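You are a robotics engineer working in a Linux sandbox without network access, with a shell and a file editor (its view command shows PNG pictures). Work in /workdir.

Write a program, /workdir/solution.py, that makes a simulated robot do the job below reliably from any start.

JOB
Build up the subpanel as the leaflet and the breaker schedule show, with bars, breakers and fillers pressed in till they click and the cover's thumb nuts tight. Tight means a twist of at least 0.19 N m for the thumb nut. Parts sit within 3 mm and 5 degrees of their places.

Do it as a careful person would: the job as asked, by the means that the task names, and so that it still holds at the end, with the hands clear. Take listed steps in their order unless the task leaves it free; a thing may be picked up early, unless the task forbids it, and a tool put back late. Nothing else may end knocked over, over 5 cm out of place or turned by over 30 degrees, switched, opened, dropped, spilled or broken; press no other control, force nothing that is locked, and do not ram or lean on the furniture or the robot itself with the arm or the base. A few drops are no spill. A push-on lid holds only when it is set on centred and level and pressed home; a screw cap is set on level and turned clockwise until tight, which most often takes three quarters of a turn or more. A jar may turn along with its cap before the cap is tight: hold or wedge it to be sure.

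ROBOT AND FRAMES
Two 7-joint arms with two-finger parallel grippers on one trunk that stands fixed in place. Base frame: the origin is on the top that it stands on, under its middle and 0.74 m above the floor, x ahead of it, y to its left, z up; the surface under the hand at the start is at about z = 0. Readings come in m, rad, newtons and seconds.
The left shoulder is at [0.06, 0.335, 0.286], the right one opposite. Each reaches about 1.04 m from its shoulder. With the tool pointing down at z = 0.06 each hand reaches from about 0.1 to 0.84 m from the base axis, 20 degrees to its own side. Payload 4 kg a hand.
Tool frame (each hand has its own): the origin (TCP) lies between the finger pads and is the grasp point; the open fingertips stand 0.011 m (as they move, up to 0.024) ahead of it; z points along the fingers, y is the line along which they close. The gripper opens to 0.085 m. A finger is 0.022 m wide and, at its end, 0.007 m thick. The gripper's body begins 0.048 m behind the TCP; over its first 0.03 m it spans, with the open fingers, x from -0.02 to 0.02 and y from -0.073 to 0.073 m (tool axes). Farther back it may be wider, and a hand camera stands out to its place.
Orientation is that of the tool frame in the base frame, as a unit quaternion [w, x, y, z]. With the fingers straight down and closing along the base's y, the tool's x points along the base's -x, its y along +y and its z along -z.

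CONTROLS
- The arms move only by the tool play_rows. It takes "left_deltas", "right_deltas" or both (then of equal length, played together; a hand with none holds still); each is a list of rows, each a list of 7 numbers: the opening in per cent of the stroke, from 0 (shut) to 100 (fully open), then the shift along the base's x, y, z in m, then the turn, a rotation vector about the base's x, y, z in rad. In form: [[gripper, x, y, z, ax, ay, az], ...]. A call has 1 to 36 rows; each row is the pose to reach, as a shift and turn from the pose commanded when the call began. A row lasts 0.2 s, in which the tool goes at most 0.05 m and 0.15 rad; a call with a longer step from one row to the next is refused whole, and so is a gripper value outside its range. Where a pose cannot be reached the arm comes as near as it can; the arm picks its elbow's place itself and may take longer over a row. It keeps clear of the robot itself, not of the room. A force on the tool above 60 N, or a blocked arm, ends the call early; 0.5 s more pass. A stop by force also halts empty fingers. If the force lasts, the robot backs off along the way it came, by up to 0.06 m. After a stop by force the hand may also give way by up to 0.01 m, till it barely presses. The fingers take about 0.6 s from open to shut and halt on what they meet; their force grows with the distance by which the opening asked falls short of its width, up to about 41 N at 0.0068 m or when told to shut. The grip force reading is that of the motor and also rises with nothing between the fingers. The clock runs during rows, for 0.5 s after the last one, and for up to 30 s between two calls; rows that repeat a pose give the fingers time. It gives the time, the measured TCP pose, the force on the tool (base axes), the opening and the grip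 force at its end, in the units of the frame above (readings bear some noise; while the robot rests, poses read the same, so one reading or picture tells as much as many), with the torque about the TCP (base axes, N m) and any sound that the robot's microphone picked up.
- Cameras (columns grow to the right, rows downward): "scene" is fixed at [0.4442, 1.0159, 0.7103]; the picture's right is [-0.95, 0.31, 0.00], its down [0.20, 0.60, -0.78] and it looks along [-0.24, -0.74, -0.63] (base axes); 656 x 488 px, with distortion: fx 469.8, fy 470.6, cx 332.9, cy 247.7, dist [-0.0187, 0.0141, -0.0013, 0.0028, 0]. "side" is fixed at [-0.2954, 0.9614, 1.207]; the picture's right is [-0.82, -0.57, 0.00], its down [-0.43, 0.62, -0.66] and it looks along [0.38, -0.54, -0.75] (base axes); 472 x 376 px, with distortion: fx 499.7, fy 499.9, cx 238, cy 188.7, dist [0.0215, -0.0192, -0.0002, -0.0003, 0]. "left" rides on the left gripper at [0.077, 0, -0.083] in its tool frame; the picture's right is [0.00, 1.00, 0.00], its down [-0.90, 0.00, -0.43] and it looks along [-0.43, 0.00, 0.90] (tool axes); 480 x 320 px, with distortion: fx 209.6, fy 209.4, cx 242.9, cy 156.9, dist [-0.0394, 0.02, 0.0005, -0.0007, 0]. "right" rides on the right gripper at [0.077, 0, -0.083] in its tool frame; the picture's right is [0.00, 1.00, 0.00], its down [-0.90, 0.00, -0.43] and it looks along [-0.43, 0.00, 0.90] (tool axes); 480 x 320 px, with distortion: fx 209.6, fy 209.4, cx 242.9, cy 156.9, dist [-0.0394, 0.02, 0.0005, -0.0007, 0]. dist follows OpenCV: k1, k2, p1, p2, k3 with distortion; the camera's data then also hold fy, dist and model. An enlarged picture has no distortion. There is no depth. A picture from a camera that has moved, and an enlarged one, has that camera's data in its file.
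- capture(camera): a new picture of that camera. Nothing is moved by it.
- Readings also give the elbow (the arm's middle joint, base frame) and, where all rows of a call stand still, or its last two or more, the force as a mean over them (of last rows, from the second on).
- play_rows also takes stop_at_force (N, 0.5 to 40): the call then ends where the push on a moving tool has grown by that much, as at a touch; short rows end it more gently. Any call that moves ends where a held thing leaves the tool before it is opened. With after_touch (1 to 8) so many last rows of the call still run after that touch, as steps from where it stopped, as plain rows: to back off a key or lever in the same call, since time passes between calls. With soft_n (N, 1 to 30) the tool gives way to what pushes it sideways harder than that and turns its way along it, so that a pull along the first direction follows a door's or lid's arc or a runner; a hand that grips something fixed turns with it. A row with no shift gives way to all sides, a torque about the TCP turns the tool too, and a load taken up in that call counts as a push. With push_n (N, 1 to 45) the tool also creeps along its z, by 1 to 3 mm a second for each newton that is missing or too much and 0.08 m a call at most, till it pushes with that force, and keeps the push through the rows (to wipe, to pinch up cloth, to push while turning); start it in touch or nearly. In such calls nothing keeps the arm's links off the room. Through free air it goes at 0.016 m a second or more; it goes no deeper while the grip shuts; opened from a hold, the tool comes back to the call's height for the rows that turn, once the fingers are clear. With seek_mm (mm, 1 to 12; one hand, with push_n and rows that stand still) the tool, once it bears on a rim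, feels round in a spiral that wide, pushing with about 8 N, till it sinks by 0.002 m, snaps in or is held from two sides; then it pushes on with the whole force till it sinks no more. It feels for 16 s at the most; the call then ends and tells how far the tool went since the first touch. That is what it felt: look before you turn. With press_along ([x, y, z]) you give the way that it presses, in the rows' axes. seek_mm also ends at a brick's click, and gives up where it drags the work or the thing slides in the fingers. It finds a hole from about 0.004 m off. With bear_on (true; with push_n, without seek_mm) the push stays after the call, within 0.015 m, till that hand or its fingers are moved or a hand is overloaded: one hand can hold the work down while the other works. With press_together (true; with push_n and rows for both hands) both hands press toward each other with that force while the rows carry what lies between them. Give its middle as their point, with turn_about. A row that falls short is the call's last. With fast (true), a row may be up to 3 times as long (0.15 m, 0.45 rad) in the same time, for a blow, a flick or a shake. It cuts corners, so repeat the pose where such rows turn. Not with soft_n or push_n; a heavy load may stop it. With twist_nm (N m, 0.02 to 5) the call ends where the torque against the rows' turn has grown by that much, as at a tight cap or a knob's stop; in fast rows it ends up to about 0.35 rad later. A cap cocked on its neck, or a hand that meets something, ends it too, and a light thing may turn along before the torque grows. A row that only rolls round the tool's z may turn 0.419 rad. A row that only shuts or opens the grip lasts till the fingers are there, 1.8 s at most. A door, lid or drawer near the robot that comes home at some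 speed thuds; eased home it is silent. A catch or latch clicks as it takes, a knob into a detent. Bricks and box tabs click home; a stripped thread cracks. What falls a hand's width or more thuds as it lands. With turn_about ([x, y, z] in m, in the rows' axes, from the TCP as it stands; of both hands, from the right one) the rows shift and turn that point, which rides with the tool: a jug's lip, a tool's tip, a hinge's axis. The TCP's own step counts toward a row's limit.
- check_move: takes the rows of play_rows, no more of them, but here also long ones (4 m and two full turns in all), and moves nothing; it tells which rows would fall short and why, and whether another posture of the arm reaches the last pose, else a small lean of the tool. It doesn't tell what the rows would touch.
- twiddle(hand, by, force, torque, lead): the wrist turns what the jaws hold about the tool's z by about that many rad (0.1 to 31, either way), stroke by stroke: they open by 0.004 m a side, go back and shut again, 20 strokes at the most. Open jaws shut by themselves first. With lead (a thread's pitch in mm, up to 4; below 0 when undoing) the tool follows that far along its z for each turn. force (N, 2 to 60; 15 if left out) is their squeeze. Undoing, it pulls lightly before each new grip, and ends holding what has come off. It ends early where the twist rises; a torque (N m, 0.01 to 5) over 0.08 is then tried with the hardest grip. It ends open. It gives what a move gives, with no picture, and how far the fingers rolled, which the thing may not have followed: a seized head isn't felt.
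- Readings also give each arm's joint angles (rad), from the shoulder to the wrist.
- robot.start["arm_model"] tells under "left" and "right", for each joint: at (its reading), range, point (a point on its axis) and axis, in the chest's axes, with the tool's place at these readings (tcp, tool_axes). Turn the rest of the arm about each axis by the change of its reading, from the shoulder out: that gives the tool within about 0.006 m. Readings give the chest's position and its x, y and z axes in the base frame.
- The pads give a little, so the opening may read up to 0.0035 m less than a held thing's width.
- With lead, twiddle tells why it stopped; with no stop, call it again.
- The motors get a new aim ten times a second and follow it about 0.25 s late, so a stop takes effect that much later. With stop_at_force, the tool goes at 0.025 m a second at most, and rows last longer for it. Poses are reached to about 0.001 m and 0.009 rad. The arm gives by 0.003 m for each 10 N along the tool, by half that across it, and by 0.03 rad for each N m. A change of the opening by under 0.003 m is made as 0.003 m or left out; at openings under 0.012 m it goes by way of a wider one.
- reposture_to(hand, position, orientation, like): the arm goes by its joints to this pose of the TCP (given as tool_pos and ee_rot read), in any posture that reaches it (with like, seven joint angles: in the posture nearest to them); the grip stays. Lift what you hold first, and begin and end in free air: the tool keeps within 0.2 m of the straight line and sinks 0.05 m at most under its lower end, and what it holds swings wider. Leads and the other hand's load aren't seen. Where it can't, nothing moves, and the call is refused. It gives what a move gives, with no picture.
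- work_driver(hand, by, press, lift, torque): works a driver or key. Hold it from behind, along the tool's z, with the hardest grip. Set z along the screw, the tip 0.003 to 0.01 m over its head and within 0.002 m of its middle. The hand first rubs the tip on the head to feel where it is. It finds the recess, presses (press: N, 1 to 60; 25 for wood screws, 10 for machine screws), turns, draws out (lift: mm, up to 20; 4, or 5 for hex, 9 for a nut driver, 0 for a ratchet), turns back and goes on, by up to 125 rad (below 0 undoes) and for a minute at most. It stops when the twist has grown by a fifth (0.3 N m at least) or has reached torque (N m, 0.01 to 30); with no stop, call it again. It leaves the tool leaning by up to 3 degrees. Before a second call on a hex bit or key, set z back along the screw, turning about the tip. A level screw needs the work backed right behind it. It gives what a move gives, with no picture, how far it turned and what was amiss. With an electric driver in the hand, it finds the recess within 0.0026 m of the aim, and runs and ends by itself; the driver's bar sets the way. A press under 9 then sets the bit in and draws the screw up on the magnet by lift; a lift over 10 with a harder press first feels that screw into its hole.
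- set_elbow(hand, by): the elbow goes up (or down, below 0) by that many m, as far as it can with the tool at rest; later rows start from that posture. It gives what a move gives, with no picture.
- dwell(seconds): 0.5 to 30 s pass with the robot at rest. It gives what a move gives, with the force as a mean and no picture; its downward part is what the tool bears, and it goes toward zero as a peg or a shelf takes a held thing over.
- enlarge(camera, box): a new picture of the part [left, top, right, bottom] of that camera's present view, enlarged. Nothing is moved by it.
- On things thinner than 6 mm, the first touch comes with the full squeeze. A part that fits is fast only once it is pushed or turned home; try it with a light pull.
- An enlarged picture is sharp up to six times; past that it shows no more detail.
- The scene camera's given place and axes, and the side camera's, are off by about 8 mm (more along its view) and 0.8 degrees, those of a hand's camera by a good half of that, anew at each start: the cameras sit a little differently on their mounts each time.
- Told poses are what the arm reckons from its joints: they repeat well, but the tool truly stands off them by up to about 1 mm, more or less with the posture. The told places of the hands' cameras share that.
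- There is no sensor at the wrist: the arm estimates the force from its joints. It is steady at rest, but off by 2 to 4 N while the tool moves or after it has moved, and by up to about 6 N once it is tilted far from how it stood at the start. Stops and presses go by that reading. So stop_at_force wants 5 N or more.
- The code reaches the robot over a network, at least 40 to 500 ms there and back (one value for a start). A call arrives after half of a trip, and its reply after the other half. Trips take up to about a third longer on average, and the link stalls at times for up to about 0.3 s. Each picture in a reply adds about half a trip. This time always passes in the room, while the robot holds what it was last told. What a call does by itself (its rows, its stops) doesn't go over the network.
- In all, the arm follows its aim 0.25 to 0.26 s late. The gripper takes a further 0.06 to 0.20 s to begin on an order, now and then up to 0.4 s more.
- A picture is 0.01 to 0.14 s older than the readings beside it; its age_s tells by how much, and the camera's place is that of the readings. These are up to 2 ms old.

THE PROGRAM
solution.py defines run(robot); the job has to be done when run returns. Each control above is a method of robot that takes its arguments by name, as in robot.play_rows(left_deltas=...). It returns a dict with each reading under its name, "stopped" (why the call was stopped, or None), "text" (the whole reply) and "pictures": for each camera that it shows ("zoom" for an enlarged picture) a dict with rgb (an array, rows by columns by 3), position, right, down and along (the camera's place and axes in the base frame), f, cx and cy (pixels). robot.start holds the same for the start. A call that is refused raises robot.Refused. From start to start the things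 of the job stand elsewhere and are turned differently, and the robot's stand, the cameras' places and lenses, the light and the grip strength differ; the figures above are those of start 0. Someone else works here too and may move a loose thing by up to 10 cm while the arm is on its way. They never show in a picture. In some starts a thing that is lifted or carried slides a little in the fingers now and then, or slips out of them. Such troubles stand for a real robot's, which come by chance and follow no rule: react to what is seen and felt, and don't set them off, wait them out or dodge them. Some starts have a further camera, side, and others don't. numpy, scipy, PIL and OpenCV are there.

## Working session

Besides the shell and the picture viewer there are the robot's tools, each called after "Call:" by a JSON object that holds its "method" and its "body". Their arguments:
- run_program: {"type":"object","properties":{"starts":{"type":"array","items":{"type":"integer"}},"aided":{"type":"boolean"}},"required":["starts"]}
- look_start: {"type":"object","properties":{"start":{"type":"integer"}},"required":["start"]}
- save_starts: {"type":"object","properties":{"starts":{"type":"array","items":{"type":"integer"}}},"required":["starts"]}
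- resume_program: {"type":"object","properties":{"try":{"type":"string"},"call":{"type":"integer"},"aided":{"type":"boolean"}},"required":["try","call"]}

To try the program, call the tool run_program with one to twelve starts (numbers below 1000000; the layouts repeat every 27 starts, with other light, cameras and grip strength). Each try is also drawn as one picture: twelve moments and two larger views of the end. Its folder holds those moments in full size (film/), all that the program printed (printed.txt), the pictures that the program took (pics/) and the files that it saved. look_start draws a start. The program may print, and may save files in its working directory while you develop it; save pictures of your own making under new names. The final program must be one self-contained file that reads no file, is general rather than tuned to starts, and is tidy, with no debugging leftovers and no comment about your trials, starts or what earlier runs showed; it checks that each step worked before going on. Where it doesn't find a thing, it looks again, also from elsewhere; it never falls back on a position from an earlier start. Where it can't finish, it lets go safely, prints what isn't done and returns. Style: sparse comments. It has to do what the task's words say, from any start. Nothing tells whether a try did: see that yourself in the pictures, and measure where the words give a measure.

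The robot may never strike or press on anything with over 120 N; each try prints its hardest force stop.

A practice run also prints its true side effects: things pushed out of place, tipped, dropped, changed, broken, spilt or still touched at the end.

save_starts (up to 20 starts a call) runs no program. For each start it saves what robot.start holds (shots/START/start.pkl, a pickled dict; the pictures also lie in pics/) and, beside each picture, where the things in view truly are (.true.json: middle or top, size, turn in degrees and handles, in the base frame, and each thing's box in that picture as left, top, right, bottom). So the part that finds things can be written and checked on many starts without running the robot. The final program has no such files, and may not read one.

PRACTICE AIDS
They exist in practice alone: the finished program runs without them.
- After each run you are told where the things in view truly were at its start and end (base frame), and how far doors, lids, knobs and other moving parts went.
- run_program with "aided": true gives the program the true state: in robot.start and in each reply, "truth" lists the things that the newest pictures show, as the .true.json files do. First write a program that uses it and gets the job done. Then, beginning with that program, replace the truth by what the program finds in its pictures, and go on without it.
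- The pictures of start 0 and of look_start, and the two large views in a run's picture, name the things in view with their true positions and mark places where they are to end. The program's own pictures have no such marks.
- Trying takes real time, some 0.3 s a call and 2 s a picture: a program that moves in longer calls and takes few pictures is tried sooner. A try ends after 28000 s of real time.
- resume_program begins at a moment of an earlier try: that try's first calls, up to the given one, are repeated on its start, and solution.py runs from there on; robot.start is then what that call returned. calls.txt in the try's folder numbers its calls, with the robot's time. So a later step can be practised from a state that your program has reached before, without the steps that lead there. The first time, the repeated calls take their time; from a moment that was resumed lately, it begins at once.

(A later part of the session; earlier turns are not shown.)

```bash
cd /workdir && wc -l parts/*.py src/*.py && cat parts/00_head.py parts/10_shapes.py
```

```text
   85 parts/00_head.py
  181 parts/10_shapes.py
  205 parts/15_view.py
  184 parts/16_find.py
  191 parts/20_arm.py
   44 parts/25_calib.py
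   66 parts/30_table.py
  190 parts/40_plan.py
   15 parts/45_steps.py
  116 parts/50_hands.py
   26 src/dev_head.py
   24 src/e1.py
   19 src/e2.py
   22 src/e3.py
   36 src/e4.py
   11 src/e5.py
   56 src/exp_lib.py
   27 src/kin0.py
   30 src/offline.py
   11 src/t1.py
   10 src/t2.py
   11 src/t3.py
   31 src/t4.py
    7 src/t5.py
 1598 total
"""Builds up the subpanel: entries and bars, both breaker rows, cover, fillers and thumb nuts.

The hand cameras map the table and fit shape models to what they see. A part that cannot go
straight to its place is first stood upright or moved, the bars by way of the other hand.
Poses are 4 x 4 matrices in metres; the shapes are written in millimetres.
"""
import copy
import itertools
from collections import Counter, namedtuple
from functools import cached_property, lru_cache

import cv2
import numpy as np
from scipy.ndimage import maximum_filter1d
from scipy.optimize import least_squares
from scipy.spatial import ConvexHull
from scipy.spatial.transform import Rotation

MM = 0.001
DEG = np.pi / 180
X, Y, Z = np.eye(3)


class Trouble(Exception):
    """A step did not come out as expected; place tells where to look again."""

    def __init__(self, what, place=None):
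        super().__init__(what)
        self.place = place


# ---------------------------------------------------------------- poses

def turn(vector):
    return cv2.Rodrigues(np.asarray(vector, float))[0]


def turn_of(R):
    return Rotation.from_matrix(R).as_rotvec()


def pose(R=np.eye(3), p=(0, 0, 0)):
    T = np.eye(4)
    T[:3, :3], T[:3, 3] = R, p
    return T


def inverse(T):
    return pose(T[:3, :3].T, -T[:3, :3].T @ T[:3, 3])


def apply(T, points):
    return points @ T[:3, :3].T + T[:3, 3]


def shifted(T, by):
    return pose(T[:3, :3], T[:3, 3] + by)


def nudged(T, step, centre):
    """T after a shift step[:3] and a turn step[3:] about centre."""
    R = turn(step[3:])
    return pose(R @ T[:3, :3], centre + R @ (T[:3, 3] - centre) + step[:3])


def step_between(A, B):
    return np.r_[B[:3, 3] - A[:3, 3], turn_of(B[:3, :3] @ A[:3, :3].T)]


def unit(v):
    return v / np.linalg.norm(v, axis=-1, keepdims=True)


def wrap(angle):
    return (angle + np.pi) % (2 * np.pi) - np.pi


def heading(angle):
    return np.array([np.cos(angle), np.sin(angle), 0])


def frame(y, z):
    return np.stack([np.cross(y, z), y, z], 1)


# ---------------------------------------------------------------- shapes

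def loft(levels, x=0, y=0, sides=4):
    """Corners of a convex solid with a (z, half x, half y) outline at each level."""
    angles = (np.arange(sides) + 0.5) * 2 * np.pi / sides
    ring = np.c_[np.cos(angles), np.sin(angles)] * (np.sqrt(2) if sides == 4 else 1)
    return np.vstack([np.c_[ring * (a, b) + (x, y), np.full(sides, z)] for z, a, b in levels])


def block(xs, ys, zs):
    return np.array(list(itertools.product(xs, ys, zs)), float)


def drum(radius, z0, z1, x=0, y=0, sides=24):
    return loft([(z0, radius, radius), (z1, radius, radius)], x, y, sides)


class Shape:
    """A union of convex solids, with points along its edges."""

    def __init__(self, solids, spacing=2.0):
        self.solids = [solid * MM for solid in solids]
        self.corners = np.vstack(self.solids)
        self.centre = (self.corners.min(0) + self.corners.max(0)) / 2
        self.radius = np.linalg.norm(self.corners - self.centre, axis=1).max()
        planes, samples = [], []
        for solid in self.solids:
            hull = ConvexHull(solid)
            planes.append(np.unique(hull.equations.round(6), axis=0))
            for i, neighbours in enumerate(hull.neighbors):
                for k, j in enumerate(neighbours):
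                    n1, n2 = hull.equations[[i, j], :3]
                    if i < j and n1 @ n2 < 0.9999:
                        a, b = solid[np.delete(hull.simplices[i], k)]
                        count = max(1, int(np.linalg.norm(b - a) / (spacing * MM)))
                        samples += [(a + (b - a) * (m + 0.5) / count, unit(b - a), n1, n2)
                                    for m in range(count)]
        self.planes = np.vstack(planes)
        self.first = np.cumsum([0] + [len(p) for p in planes[:-1]])
        samples = np.array(samples)
        point, _, n1, n2 = samples.transpose(1, 0, 2)
        left, right, out = (self.contains(point + 0.15 * MM * v + 0.002 * MM * (n1 + n2))
                            for v in (n1 - n2, n2 - n1, n1 + n2))
        seam = ((left ^ right) & ~out) | (left & right)
        self.points, self.tangents, self.n1, self.n2 = samples[~seam].transpose(1, 0, 2)
        self.sharp = (self.n1 * self.n2).sum(1) < 0.5

    def joined(self, other, T):
        """This shape with another one fixed to it at T."""
        both, R = copy.copy(self), T[:3, :3]
        normals = other.planes[:, :3] @ R.T
        both.planes = np.vstack([self.planes, np.c_[normals, other.planes[:, 3] - normals @ T[:3, 3]]])
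        both.first = np.r_[self.first, other.first + len(self.planes)]
        both.solids = self.solids + [apply(T, solid) for solid in other.solids]
        both.points = np.vstack([self.points, apply(T, other.points)])
        both.sharp = np.r_[self.sharp, other.sharp]
        for name in ('tangents', 'n1', 'n2'):
            setattr(both, name, np.vstack([getattr(self, name), getattr(other, name) @ R.T]))
        return both

    def depths(self, points):
        return points @ self.planes[:, :3].T + self.planes[:, 3]

    def contains(self, points, margin=0.0):
        return (np.maximum.reduceat(self.depths(points), self.first, 1) < margin).any(1)

    def hides(self, points, eye, margin=-0.05 * MM):
        """Which points are hidden from eye by this shape, grown by margin."""
        if len(points) == 0:
            return np.zeros(0, bool)
        depth = self.depths(points) - margin
        rate = (eye - points) @ self.planes[:, :3].T
        rate[rate == 0] = 1e-12
        meet = -depth / rate
        enter = np.maximum.reduceat(np.where(rate < 0, meet, 0), self.first, 1)
        leave = np.minimum.reduceat(np.where(rate > 0, meet, 1), self.first, 1)
        return (np.maximum(enter, 0) < np.minimum(leave, 1)).any(1)

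    def visible_edges(self, eye):
        """Indices of the edge points seen from eye, and which of them lie on an outline."""
        sight = eye - self.points
        front1, front2 = (sight * self.n1).sum(1) > 0, (sight * self.n2).sum(1) > 0
        seen = np.flatnonzero((front1 ^ front2) | (front1 & front2 & self.sharp))
        seen = seen[~self.hides(self.points[seen], eye)]
        return seen, (front1 ^ front2)[seen]


PITCH, ROW, STUD, HOLDER, NOTCH, RIM = 25.4, 39, 121, 97.9, 50, 61
STRIPS = [((slot - 2.5) * PITCH, y) for y in (-ROW, ROW) for slot in range(6)]


def breaker_solids(poles):
    wide = (poles - 1) * PITCH / 2
    half = 12.4 + wide
    feet = [loft([(0, 9.3, 32.7), (1.8, 11.1, 34.5), (6.01, 11.1, 34.5)], x)
            for x in sorted({-wide, wide})]
    body = loft([(6, half, 38), (43.8, half, 38), (45, half - 1.2, 36.8)])
    nose = loft([(44.99, half, 20), (58, half, 20), (60, half - 2, 18)])
    toggle = block((-4.5 - wide, 4.5 + wide), (-3.9, 3.9), (59.99, 70.7))
    return feet + [body, nose, toggle]


def entry_solids():
    cheeks = [np.vstack([block((-18, 18), (4.1 * s, 6.6 * s), [0]),
                         block((-19, 19), (2.05 * s, 6.6 * s), (4, 33.7))]) for s in (-1, 1)]
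    return cheeks + [block((-15, 15), (-2.06, 2.06), (6, 33.7))]


def cover_solids():
    plate = [block((77.1 * s, 132.5 * s), (-105, 105), (0, 3)) for s in (-1, 1)]
    plate += [block((-77.11, 77.11), ys, (0, 3)) for ys in ((-105, -60), (-18, 18), (60, 105))]
    holes = [drum(3.8, 2.99, 3.2, STUD * s, sides=12) for s in (-1, 1)]
    knob = loft([(2.99, 12, 12), (29, 12, 12), (31, 10, 10)], sides=24)
    return plate + holes + [block((-58, 58), (-99.8, -66.1), (2.99, 3.2)), knob]


def box_solids():
    solids = [block((-132.4, 132.4), (-104.9, 104.9), (0, 3)),
              block((-132.4, 132.4), (-104.9, -102), (2.99, RIM)),
              block((-132.4, 132.4), (102, 104.9), (2.99, 33)),
              block((-34.5, 34.5), (102, 104.9), (32.99, RIM)),
              block((-79.5, 79.5), (-80, 80), (2.99, 14.9)),
              block((-74.61, 74.61), (-4.1, 4.1), (14.89, 20))]
    for s in (-1, 1):
        solids += [block((129.5 * s, 132.4 * s), (-102.01, 102.01), (2.99, RIM)),
                   block((65.5 * s, 132.4 * s), (102, 104.9), (32.99, RIM)),
                   block((114 * s, 129.51 * s), (-8, 8), (49, RIM)),
                   block((-79.5, 79.5), (73.9 * s, 80 * s), (14.89, 20)),
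                   block((74.6 * s, 79.5 * s), (-73.91, 73.91), (14.89, 20)),
                   block((88.5 * s, 107.3 * s), (-52.4, 52.4), (2.99, 9)),
                   drum(3, RIM - 0.01, 75, STUD * s, sides=12)]
    return solids + [block((x - 4, x + 4), (y - 16, y + 16), (14.89, 15.2)) for x, y in STRIPS]


BOX = Shape(box_solids(), 4)
SHAPES = {
    'single': Shape(breaker_solids(1)),
    'double': Shape(breaker_solids(2)),
    'bar': Shape([loft([(0, 5.5, 48.5), (1.5, 7, 50), (16, 7, 50)]),
                  block((-4, 4), (-46, 46), (15.99, 24))]),
    'entry': Shape(entry_solids(), 1),
    'filler': Shape([loft([(0, 10, 18.3), (2, 12, 20.3), (6.51, 12, 20.3)]),
                     block((-12.3, 12.3), (-23.7, 23.7), (6.5, 8.3)),
                     block((-3.9, 3.9), (-14.6, 14.6), (8.29, 22.7))], 1),
    'nut': Shape([drum(8, 0, 5.01), drum(12.7, 5, 15, sides=48), drum(3.2, 14.99, 15.2)], 1),
    'cover': Shape(cover_solids(), 3),
}


def tip_reach(opening):
    """How far the fingertips stand ahead of the TCP."""
    return np.sqrt(0.05715 ** 2 - (opening / 2 - 0.0057) ** 2) - 0.0329


def finger_solids(opening_mm):
    inner, tip = opening_mm / 2, tip_reach(opening_mm * MM) / MM
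    crank_y, crank_z = np.interp(opening_mm, (0, 85), (56, 63)), np.interp(opening_mm, (0, 85), (-62, -86))
    solids = []
    for s in (-1, 1):
        knuckle = block((-13.5, 13.5), s * (inner + np.array([19, 31])), (tip - 56, tip - 44.5))
        crank = block((-17, 17), (s * (crank_y - 6), s * (crank_y + 7)), (crank_z - 7, crank_z + 5))
        root = block((-13.5, 13.5), (s * inner, s * (inner + 14)), (tip - 50, tip - 37.5))
        solids += [block((-11, 11), (s * inner, s * (inner + 7)), (tip - 37.5, tip)),
                   block((-7.5, 7.5), (s * (inner + 7), s * (inner + 13)), (tip - 40, tip - 6.5)),
                   np.vstack([root, knuckle]), np.vstack([knuckle, crank]),
                   np.vstack([root, block((-19.5, 19.5), (s * 6, s * 20), (-82, -72))])]
    return solids


@lru_cache(None)
def finger_shape(opening_mm):
    return Shape(finger_solids(opening_mm), 50)


@lru_cache(None)
def hand_shape(opening_mm):
    palm = np.vstack([block((-12, 12), (-22, 22), [-48]), block((-20, 20), (-42, 42), (-80, -100))])
    camera = np.vstack([block([66], (-15, 15), [-96]), block((86, 97), (-15, 15), [-88]),
                        block((38, 97), (-15, 15), [-122])])
    return Shape([palm, camera, drum(39, -310, -100, sides=10), block((-53, -28), (-20, 20), (-118, -83)),
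                  block((30, 80), (-46, 46), (-166, -140))] + finger_solids(opening_mm), 6)
```

```bash
cd /workdir && cat parts/15_view.py parts/16_find.py
```

```text
# ---------------------------------------------------------------- pictures

def ramp(value, low, high):
    return np.clip((value - low) / (high - low), 0, 1)


def disc(radius):
    return cv2.getStructuringElement(cv2.MORPH_ELLIPSE, (2 * radius + 1,) * 2)


def sample(image, uv):
    uv = uv.astype(np.float32)
    if uv.size == 0:
        return np.zeros(uv.shape[:-1] + image.shape[2:])
    values = cv2.remap(image, uv.reshape(len(uv), -1, 2), None, cv2.INTER_LINEAR, None, cv2.BORDER_REPLICATE)
    return values.reshape(uv.shape[:-1] + image.shape[2:])


class View:
    """An enlarged picture of a hand camera. Warmth, the log of red over blue, tells wood from parts."""

    def __init__(self, picture, arm):
        self.arm, self.tool, self.opening = arm, arm.tool, arm.opening
        u, _, v = np.linalg.svd(np.stack([picture[axis] for axis in ('right', 'down', 'along')], 1))
        self.told = pose(u @ v, picture['position'])
        self.focal, self.middle = picture['f'], np.array([picture['cx'], picture['cy']])
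        rgb = picture['rgb'].astype(np.float32)
        self.size = np.array(rgb.shape[1::-1])
        red, green, blue = np.log(cv2.GaussianBlur(rgb, (0, 0), 1) + 3).transpose(2, 0, 1)
        self.brightness, self.warmth, self.greenness = (red + green + blue) / 3, red - blue, green - (red + blue) / 2
        tint = np.log((rgb[..., :1] + 10) / (rgb[..., 2:] + 10))
        self.edge_image = cv2.GaussianBlur(np.dstack([16 * np.sqrt(rgb + 4), 60 * tint]), (0, 0), 0.8)

    @property
    def camera(self):
        return self.told @ self.arm.camera_error

    @cached_property
    def foreground(self):
        warmth, greenness = self.warmth - self.arm.wood[1], self.greenness - self.arm.wood[2]
        dark = ramp(self.arm.wood[0] - self.brightness, 0.3, 0.8)
        mask = np.maximum.reduce([ramp(0.1 * dark - warmth, 0.14, 0.26), ramp(warmth, 0.28, 0.42),
                                  ramp(np.abs(greenness), 0.08, 0.14)]).astype(np.float32)
        return cv2.morphologyEx(mask, cv2.MORPH_CLOSE, np.ones((3, 3)))

    @cached_property
    def slopes(self):
        """How well an edge across each of eight directions is borne out near each pixel."""
        du, dv = (cv2.Sobel(self.edge_image, -1, *order) / 8 for order in ((1, 0), (0, 1)))
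        return np.array([cv2.GaussianBlur(ramp(np.linalg.norm(du * np.cos(a) + dv * np.sin(a), axis=2), 2, 14),
                                          (0, 0), 1.5) for a in np.arange(8, dtype=np.float32) * np.pi / 8])

    def project(self, points):
        local = apply(inverse(self.camera), points)
        return self.middle + self.focal * local[..., :2] / np.maximum(local[..., 2:], 0.005)

    def shows(self, points, border=3):
        uv = self.project(points)
        return ((uv > border) & (uv < self.size - border - 1)).all(-1)

    def on_plane(self, image, grid, height, outside):
        """The image as it lies on the level plane at that height."""
        lens = np.array([[self.focal, 0, self.middle[0]], [0, self.focal, self.middle[1]], [0, 0, 1]])
        cells = np.array([[0, CELL, grid.low[0]], [CELL, 0, grid.low[1]], [0, 0, height], [0, 0, 1]])
        matrix = lens @ inverse(self.camera)[:3] @ cells
        return cv2.warpPerspective(image, matrix, grid.shape[::-1], None, cv2.INTER_LINEAR | cv2.WARP_INVERSE_MAP,
                                   cv2.BORDER_CONSTANT, outside)

    def silhouette(self, things, grow):
        mask = np.zeros(self.size[::-1], np.uint8)
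        for shape, T in things:
            if self.shows(apply(T, shape.corners), -20).any():
                for solid in shape.solids:
                    outline = cv2.convexHull(np.round(self.project(apply(T, solid))).astype(np.int32))
                    cv2.fillConvexPoly(mask, outline, 1)
        return cv2.dilate(mask, disc(grow)) > 0

    def open_edges(self, shape, T, blockers=()):
        """Indices of the shape's edge points in plain sight, and which of them lie on an outline."""
        eye = self.camera[:3, 3]
        seen, outline = shape.visible_edges(apply(inverse(T), eye))
        keep = self.shows(apply(T, shape.points[seen]))
        for other, place in [(finger_shape(round(self.opening / MM)), self.tool), *blockers]:
            local = inverse(place)
            points = apply(local @ T, shape.points[seen[keep]])
            keep[keep] = ~other.hides(points, apply(local, eye), 0.7 * MM)
        return seen[keep], outline[keep]

    def normals(self, points, tangents):
        uv = self.project(points)
        along = unit(self.project(points + 0.1 * MM * tangents) - uv + 1e-9)
        return uv, along[:, ::-1] * (1, -1)

    def nearest_edges(self, uv, normals, radius):
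        """How far along each normal the picture's best edge lies, and how strong it is."""
        steps = np.arange(-radius - 1, radius + 1.01, 0.5)
        line, across = uv[:, None] + steps[:, None] * normals[:, None], normals[:, None, ::-1] * (1, -1)
        profile = np.mean([sample(self.edge_image, line + k * across) for k in (-1.5, 0, 1.5)], 0)
        slope = np.linalg.norm(profile[:, 2:] - profile[:, :-2], axis=2)
        before, here, after, steps = slope[:, :-2], slope[:, 1:-1], slope[:, 2:], steps[2:-2]
        merit = np.where((here >= before) & (here > after), here * np.exp(-(steps / radius) ** 2), 0)
        best = np.arange(len(uv)), merit.argmax(1)
        curve = np.minimum(before[best] - 2 * here[best] + after[best], -1e-6)
        offsets = steps[best[1]] + np.clip(0.25 * (before[best] - after[best]) / curve, -0.5, 0.5)
        return offsets, np.where(merit[best] > 0, here[best], 0)


Fit = namedtuple('Fit', 'pose support information')


def fit(shape, T, views, spread, search, axes=np.eye(3), blockers=(), lead=0):
    """Moves the shape from T onto the pictures' edges.

    spread tells how far T may be off along and about the axes, search how far away edges are looked for.
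    """
    basis = np.kron(np.eye(2), axes)
    prior = basis @ np.diag(np.asarray(spread, float) ** -2) @ basis.T
    first, support, information = T @ pose(p=shape.centre), 0.0, prior
    T = shifted(T, lead)
    for k, share in enumerate((1, 0.7, 0.45, 0.25, 0.12, 0.05, 0.05)):
        if k in (0, 3):
            seen = [(view, *view.open_edges(shape, T, blockers)) for view in views]
            seen = [entry for entry in seen if len(entry[1]) > 5]
        if not seen:
            break
        centre, terms = apply(T, shape.centre), []
        for view, indices, outline in seen:
            points = apply(T, shape.points[indices])
            uv, normals = view.normals(points, shape.tangents[indices] @ T[:3, :3].T)
            local = apply(inverse(view.camera), points)
            radius = max(2, round(share * search * view.focal / local[:, 2].mean()))
            offsets, strength = view.nearest_edges(uv, normals, radius)
            rate = np.c_[normals, -(normals * local[:, :2]).sum(1) / local[:, 2]] * view.focal / local[:, 2:]
            rate = rate @ view.camera[:3, :3].T
            weight = ramp(strength, 2.5, 10) * np.where(outline, 1, 0.6)
            terms.append(np.c_[rate, np.cross(points - centre, rate), offsets, weight,
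                               np.full(len(uv), 0.3 * radius), strength])
        terms = np.vstack(terms)
        rates, (offsets, weight, scale, strength) = terms[:, :6], terms[:, 6:].T
        drift, step = step_between(first, T @ pose(p=shape.centre)), np.zeros(6)
        for _ in range(5):
            weighted = rates.T * weight / (1 + ((offsets - rates @ step) / scale) ** 2)
            information = weighted @ rates + prior
            step = np.linalg.solve(information, weighted @ offsets - prior @ drift)
        T = nudged(T, step, centre)
        support = float(np.mean((np.abs(offsets - rates @ step) < 0.8) * ramp(strength, 2, 5)))
    return Fit(T, support, information)


def search_fit(shape, T, view, spread, reach, axes=np.eye(3), blockers=()):
    """A fit for when T may be off by up to reach: it is begun from the best shifts in the picture."""
    indices, _ = view.open_edges(shape, T, blockers)
    uv, normals = view.normals(apply(T, shape.points[indices]), shape.tangents[indices] @ T[:3, :3].T)
    directions = np.round(np.arctan2(normals[:, 1], normals[:, 0]) * 8 / np.pi).astype(int) % 8
    pixel = apply(inverse(view.camera), apply(T, shape.centre))[2] / view.focal
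    steps = np.linspace(-reach, reach, 25) / pixel
    shifts = np.stack(np.meshgrid(steps, steps), -1)
    u, v = np.moveaxis(np.clip(np.round(uv + shifts[:, :, None]).astype(int), 0, view.size - 1), -1, 0)
    scores = view.slopes[directions, v, u].sum(2)
    peaks = scores == cv2.dilate(scores, np.ones((3, 3)))
    moves = shifts[peaks][np.argsort(-scores[peaks])[:3]] * pixel @ view.camera[:3, :2].T
    return max((fit(shape, T, [view], spread, 0.003, axes, blockers, move) for move in moves),
               key=lambda found: found.support)


def outline_match(shape, T, views, blockers=()):
    """Near 1 where the shape's outline parts foreground from wood. Low down, a part may mirror the wood."""
    terms = []
    for view in views:
        indices, outline = view.open_edges(shape, T, blockers)
        indices, eye = indices[outline], view.camera[:3, 3]
        points = apply(T, shape.points[indices])
        out = unit(np.cross(shape.tangents[indices] @ T[:3, :3].T, points - eye))
        out *= np.sign((out * ((shape.n1 + shape.n2)[indices] @ T[:3, :3].T)).sum(1))[:, None]
        beyond = points + 2.5 * MM * out
        far = eye + 1.5 * (beyond - eye)
        free = ~np.any([other.hides(apply(inverse(place), far), apply(inverse(place), eye))
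                        for other, place in [(shape, T), *blockers]], 0)
        inside, outside = (sample(view.foreground, view.project(p[free])) for p in (points - 2 * MM * out, beyond))
        terms.append(np.maximum(inside, 0.6 * ramp(points[free, 2], 0.006, 0.002)) - outside)
    terms = np.concatenate(terms + [[]])
    return terms.sum() / (len(terms) + 5)


def tone(views, shape, T, ranges):
    """Brightness, warmth and greenness against the wood's, of the faces of a block of the shape (mm)."""
    low, high = np.array(ranges, float).T * MM
    spots = np.array(list(itertools.product((0.3, 0.4, 0.6, 0.7), repeat=3)))
    values, weights = [], []
    for view, axis, side in itertools.product(views, range(3), (0, 1)):
        points = low + (high - low) * np.unique(np.where(np.arange(3) == axis, side, spots), axis=0)
        normal, eye = np.eye(3)[axis] * (2 * side - 1), apply(inverse(T), view.camera[:3, 3])
        points = points[~shape.hides(points + 0.5 * MM * normal, eye) & view.shows(apply(T, points))]
        facing, uv = unit(eye - low) @ normal, view.project(apply(T, points))
        if facing > 0.3 and len(points):
            values.append(np.median([sample(image, uv) for image in (view.brightness, view.warmth, view.greenness)], 1)
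                          - view.arm.wood)
            weights.append(len(points) * facing ** 2 * (1.3 + T[2, :3] @ normal) ** 2)
    return np.average(values, 0, weights) if values else np.full(3, np.nan)


def wood_tone(views):
    pixels = np.vstack([np.dstack([view.brightness, view.warmth, view.greenness])[::4, ::4].reshape(-1, 3)
                        for view in views])
    return np.median(pixels[pixels[:, 1] > np.percentile(pixels[:, 1], 8) + 0.3], 0)
# ---------------------------------------------------------------- finding things

CELL = 0.002
ON_TABLE = (0.02, 0.02, 0.0004, 0.003, 0.003, 0.5)
SURE, LIKELY = 1.35, 0.9
# Brightness of the body, warmth and greenness of the toggle.
BREAKERS = {'single': {'10 A breaker': (0.6, 0.8, 0.35), '15 A breaker': (0.15, -1.15, -0.1),
                       '20 A breaker': (-0.8, -0.37, -0.05)},
            'double': {'30 A breaker': (0.15, -0.38, -0.05), '60 A breaker': (-0.75, 0.75, -0.47)}}
KINDS = {'cable entry': 'entry', 'neutral bar': 'bar', 'ground bar': 'bar', 'cover': 'cover', 'filler': 'filler',
         'thumb nut': 'nut', **{name: kind for kind in BREAKERS for name in BREAKERS[kind]}}


class Grid:
    """Square cells on the table; rows run along x and columns along y."""

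    def __init__(self, low, high):
        self.low = np.array(low[:2], float)
        self.shape = tuple(int(n) for n in np.round((np.array(high[:2]) - self.low) / CELL) + 1)

    def cells(self, points):
        return tuple(np.clip(np.round((points[..., :2] - self.low) / CELL).astype(int), 0,
                             np.array(self.shape) - 1).T)

    def point(self, row, column):
        return np.r_[self.low + CELL * np.array([row, column]), 0]

    def paint(self, image, solids, value):
        for solid in solids:
            outline = cv2.convexHull(np.round(16 * (solid[:, 1::-1] - self.low[::-1]) / CELL).astype(np.int32))
            cv2.fillConvexPoly(image, outline, float(value), shift=4)
        return image

    def solid_up_to(self, views, height):
        """Where no view sees wood through a pillar of that height."""
        solid = np.ones(self.shape, np.float32)
        for view, z in itertools.product(views, np.linspace(0, height, int(height / 0.012) + 2)):
            solid = np.minimum(solid, view.on_plane(view.foreground, self, z, 1))
        return solid


TABLE = Grid((-0.14, -1.2), (0.8, 0.8))
Rest = namedtuple('Rest', 'kind up height')
USUAL_RESTS = [Rest('cover', Z, 0.003), Rest('double', X, 0.05), Rest('double', Z, 0.045),
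               Rest('single', X, 0.0248), Rest('single', Z, 0.045), Rest('bar', X, 0.011), Rest('bar', Z, 0.016),
               Rest('entry', Z, 0.0337), Rest('filler', Z, 0.0083), Rest('nut', Z, 0.015)]


def resting(kind, up, place=(0, 0), yaw=0.0):
    """The pose of a part on the table with its own direction up pointing upward and its middle over place."""
    R = turn(yaw * Z) @ frame(unit(Y - up * up[1]) if abs(up[1]) < 0.9 else Z, up).T
    shape = SHAPES[kind]
    return pose(R, np.r_[np.asarray(place)[:2] - (R @ shape.centre)[:2], -(shape.corners @ R[2]).min()])


def stencil(solids, height, rim):
    """Offsets in cells of points on the solids that reach height, and of points in a rim around them all."""
    half = int(np.abs(np.vstack(solids)[:, :2]).max() / CELL) + rim + 2
    grid = Grid((-half * CELL,) * 2, (half * CELL,) * 2)
    whole, top = (grid.paint(np.zeros(grid.shape, np.uint8), [s for s in solids if s[:, 2].max() > level], 1)
                  for level in (-1, height - 2 * MM))
    zones = cv2.erode(top, disc(1)), cv2.dilate(whole, disc(rim)) - whole
    return [np.random.default_rng(0).permutation(np.argwhere(zone))[:200] - half for zone in zones]


def best_matches(inside, outside, stencils, where, least):
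    """(score, row, column, stencil number) wherever a stencil covers inside well with its rim off outside."""
    cells, width = np.flatnonzero(where), where.shape[1]
    hits = []
    for k, (inner, rim) in enumerate(stencils):
        likely = cells[inside.take(cells[:, None] + inner[:12] @ (width, 1), mode='clip').mean(1) > least]
        scores = (inside.take(likely[:, None] + inner @ (width, 1), mode='clip').mean(1)
                  - outside.take(likely[:, None] + rim @ (width, 1), mode='clip').mean(1))
        hits.append(np.c_[scores, likely // width, likely % width, np.full(len(likely), k)][scores > least])
    hits = np.vstack(hits)
    matches = []
    while len(hits) and len(matches) < 60:
        best = hits[hits[:, 0].argmax()]
        matches.append((best[0], *best[1:].astype(int)))
        apart = np.abs(hits - best)
        hits = hits[(apart[:, 1:3].max(1) > 7) | (np.minimum(apart[:, 3], len(stencils) - apart[:, 3]) > 3)]
    return matches


def find_box(views):
    """The box is known by its twelve copper strips."""
    copper = np.max([view.on_plane(ramp(view.warmth - view.arm.wood[1], 0.1, 0.3).astype(np.float32),
                                   TABLE, 0.015, 0) for view in views], 0)
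    strips = [block((x - 5, x + 5), (y - 16, y + 16), [0]) * MM for x, y in STRIPS]
    yaws = np.arange(-180, 0, 5) * DEG
    stencils = [stencil([strip @ turn(yaw * Z).T for strip in strips], 0, 14) for yaw in yaws]
    fits = []
    for _, row, column, k in best_matches(copper, copper, stencils, cv2.blur(copper, (70, 70)) > 0.08, 0.25)[:3]:
        for yaw in (yaws[k], yaws[k] + np.pi):
            T = pose(turn(yaw * Z), TABLE.point(row, column))
            nearest = min(views, key=lambda view: np.linalg.norm(view.project(T[:3, 3]) - view.size / 2))
            fits.append(search_fit(BOX, T, nearest, (0.02, 0.02, 0.005, 0.01, 0.01, 0.1), 0.02))
    return max(fits, key=lambda found: found.support, default=None)


def candidates(views, rest, grid, blank):
    """(score, kind, pose) wherever the outline of a part in this rest matches the foreground."""
    kind, up, height = rest
    shape = SHAPES[kind]
    full = 1 if kind == 'nut' else 180 if abs(up[2]) == 1 else 360
    yaws = np.arange(0, full, 4 if kind == 'cover' else 10) * DEG
    stencils = [stencil([apply(resting(kind, up, yaw=yaw), solid) for solid in shape.solids], height, 4)
                for yaw in yaws]
    top = np.nan_to_num(np.fmin.reduce([view.on_plane(view.foreground, grid, height, np.nan) for view in views]))
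    solid = grid.solid_up_to(views, height)
    around = cv2.blur(solid, (2 * int(1.3 * shape.radius / CELL) + 5,) * 2)
    where = (cv2.dilate(top, disc(1)) > 0.7) & (around < 0.75) & (blank == 0)
    return [(score, kind, resting(kind, up, grid.point(row, column), yaws[k] + flip))
            for score, row, column, k in best_matches(top, 0.7 * solid + 0.3 * top, stencils, where, 0.5)
            for flip in (0, np.pi)[:1 + (kind == 'cover')]]


def confirm(kind, T, views, others):
    """The part as fitted from T; a real one in plain sight scores over SURE."""
    shape = SHAPES[kind]
    near = [view for view in views if view.shows(apply(T, shape.corners)).mean() > 0.5]
    blockers = [(other, place) for other, place in others
                if np.linalg.norm(place[:3, 3] - T[:3, 3]) < other.radius + shape.radius + 0.03]
    T, support, _ = fit(shape, T, near, ON_TABLE, 0.005, blockers=blockers)
    score = outline_match(shape, T, near, blockers) + support
    name = name_of(kind, T, near) if score > LIKELY else None
    return Part(kind, name, T, score if name else 0)


def name_of(kind, T, views):
    """What the part is by its colours, or None where they rule it out."""
    shape = SHAPES[kind]
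    if kind in BREAKERS:
        wide = PITCH / 2 * (kind == 'double')
        body = tone(views, shape, T, ((-12.4 - wide, 12.4 + wide), (-38, 38), (6, 45)))
        toggle = tone(views, shape, T, ((-4.5 - wide, 4.5 + wide), (-3.9, 3.9), (60, 70.7)))
        colours = np.r_[body[0], toggle[1:]]
        return min(BREAKERS[kind], key=lambda name: np.nansum(((colours - BREAKERS[kind][name]) * (0.6, 1, 2)) ** 2))
    if kind == 'bar':
        brightness, _, greenness = tone(views, shape, T, ((-7, 7), (-50, 50), (1.5, 16)))
        return 'ground bar' if greenness > 0.12 else 'neutral bar' if brightness > -0.5 else None
    if kind == 'nut':
        _, warmth, greenness = tone(views, shape, T, ((-12, 12), (-12, 12), (5, 15)))
        return 'thumb nut' if warmth > 0.15 and greenness > 0.07 else None
    return {'entry': 'cable entry', 'filler': 'filler', 'cover': 'cover'}[kind]


class Part:
    def __init__(self, kind, name, T, score):
        self.kind, self.name, self.pose, self.score, self.shape = kind, name, T, score, SHAPES[kind]

    @property
    def centre(self):
        return apply(self.pose, self.shape.centre)


def find_parts(views, rests, grid, taken, wanted):
    """The parts that the views show clear of the taken (shape, pose) pairs; wanted counts them by name."""
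    blank = grid.paint(np.zeros(grid.shape, np.float32), [apply(T, shape.corners) for shape, T in taken], 1)
    wanted, taken, found, doubtful = Counter(wanted), list(taken), [], []

    def is_open(kind, T):
        return (any(count > 0 and KINDS[name] == kind for name, count in wanted.items())
                and not blank[grid.cells(apply(T, SHAPES[kind].centre))])

    def accept(part):
        if wanted[part.name] > 0 and is_open(part.kind, part.pose):
            wanted[part.name] -= 1
            found.append(part)
            taken.append((part.shape, part.pose))
            grid.paint(blank, [apply(part.pose, part.shape.corners)], 1)

    kinds = {KINDS[name] for name in +wanted}
    options = [entry for rest in rests if rest.kind in kinds for entry in candidates(views, rest, grid, blank)]
    for first, kind, T in sorted(options, key=lambda entry: -entry[0]):
        if is_open(kind, T):
            part = confirm(kind, T, views, taken)
            if part.score > SURE:
                accept(part)
            elif part.score > LIKELY:
                doubtful.append(part)
    for part in sorted(doubtful, key=lambda part: -part.score):
        accept(part)
    return found
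```

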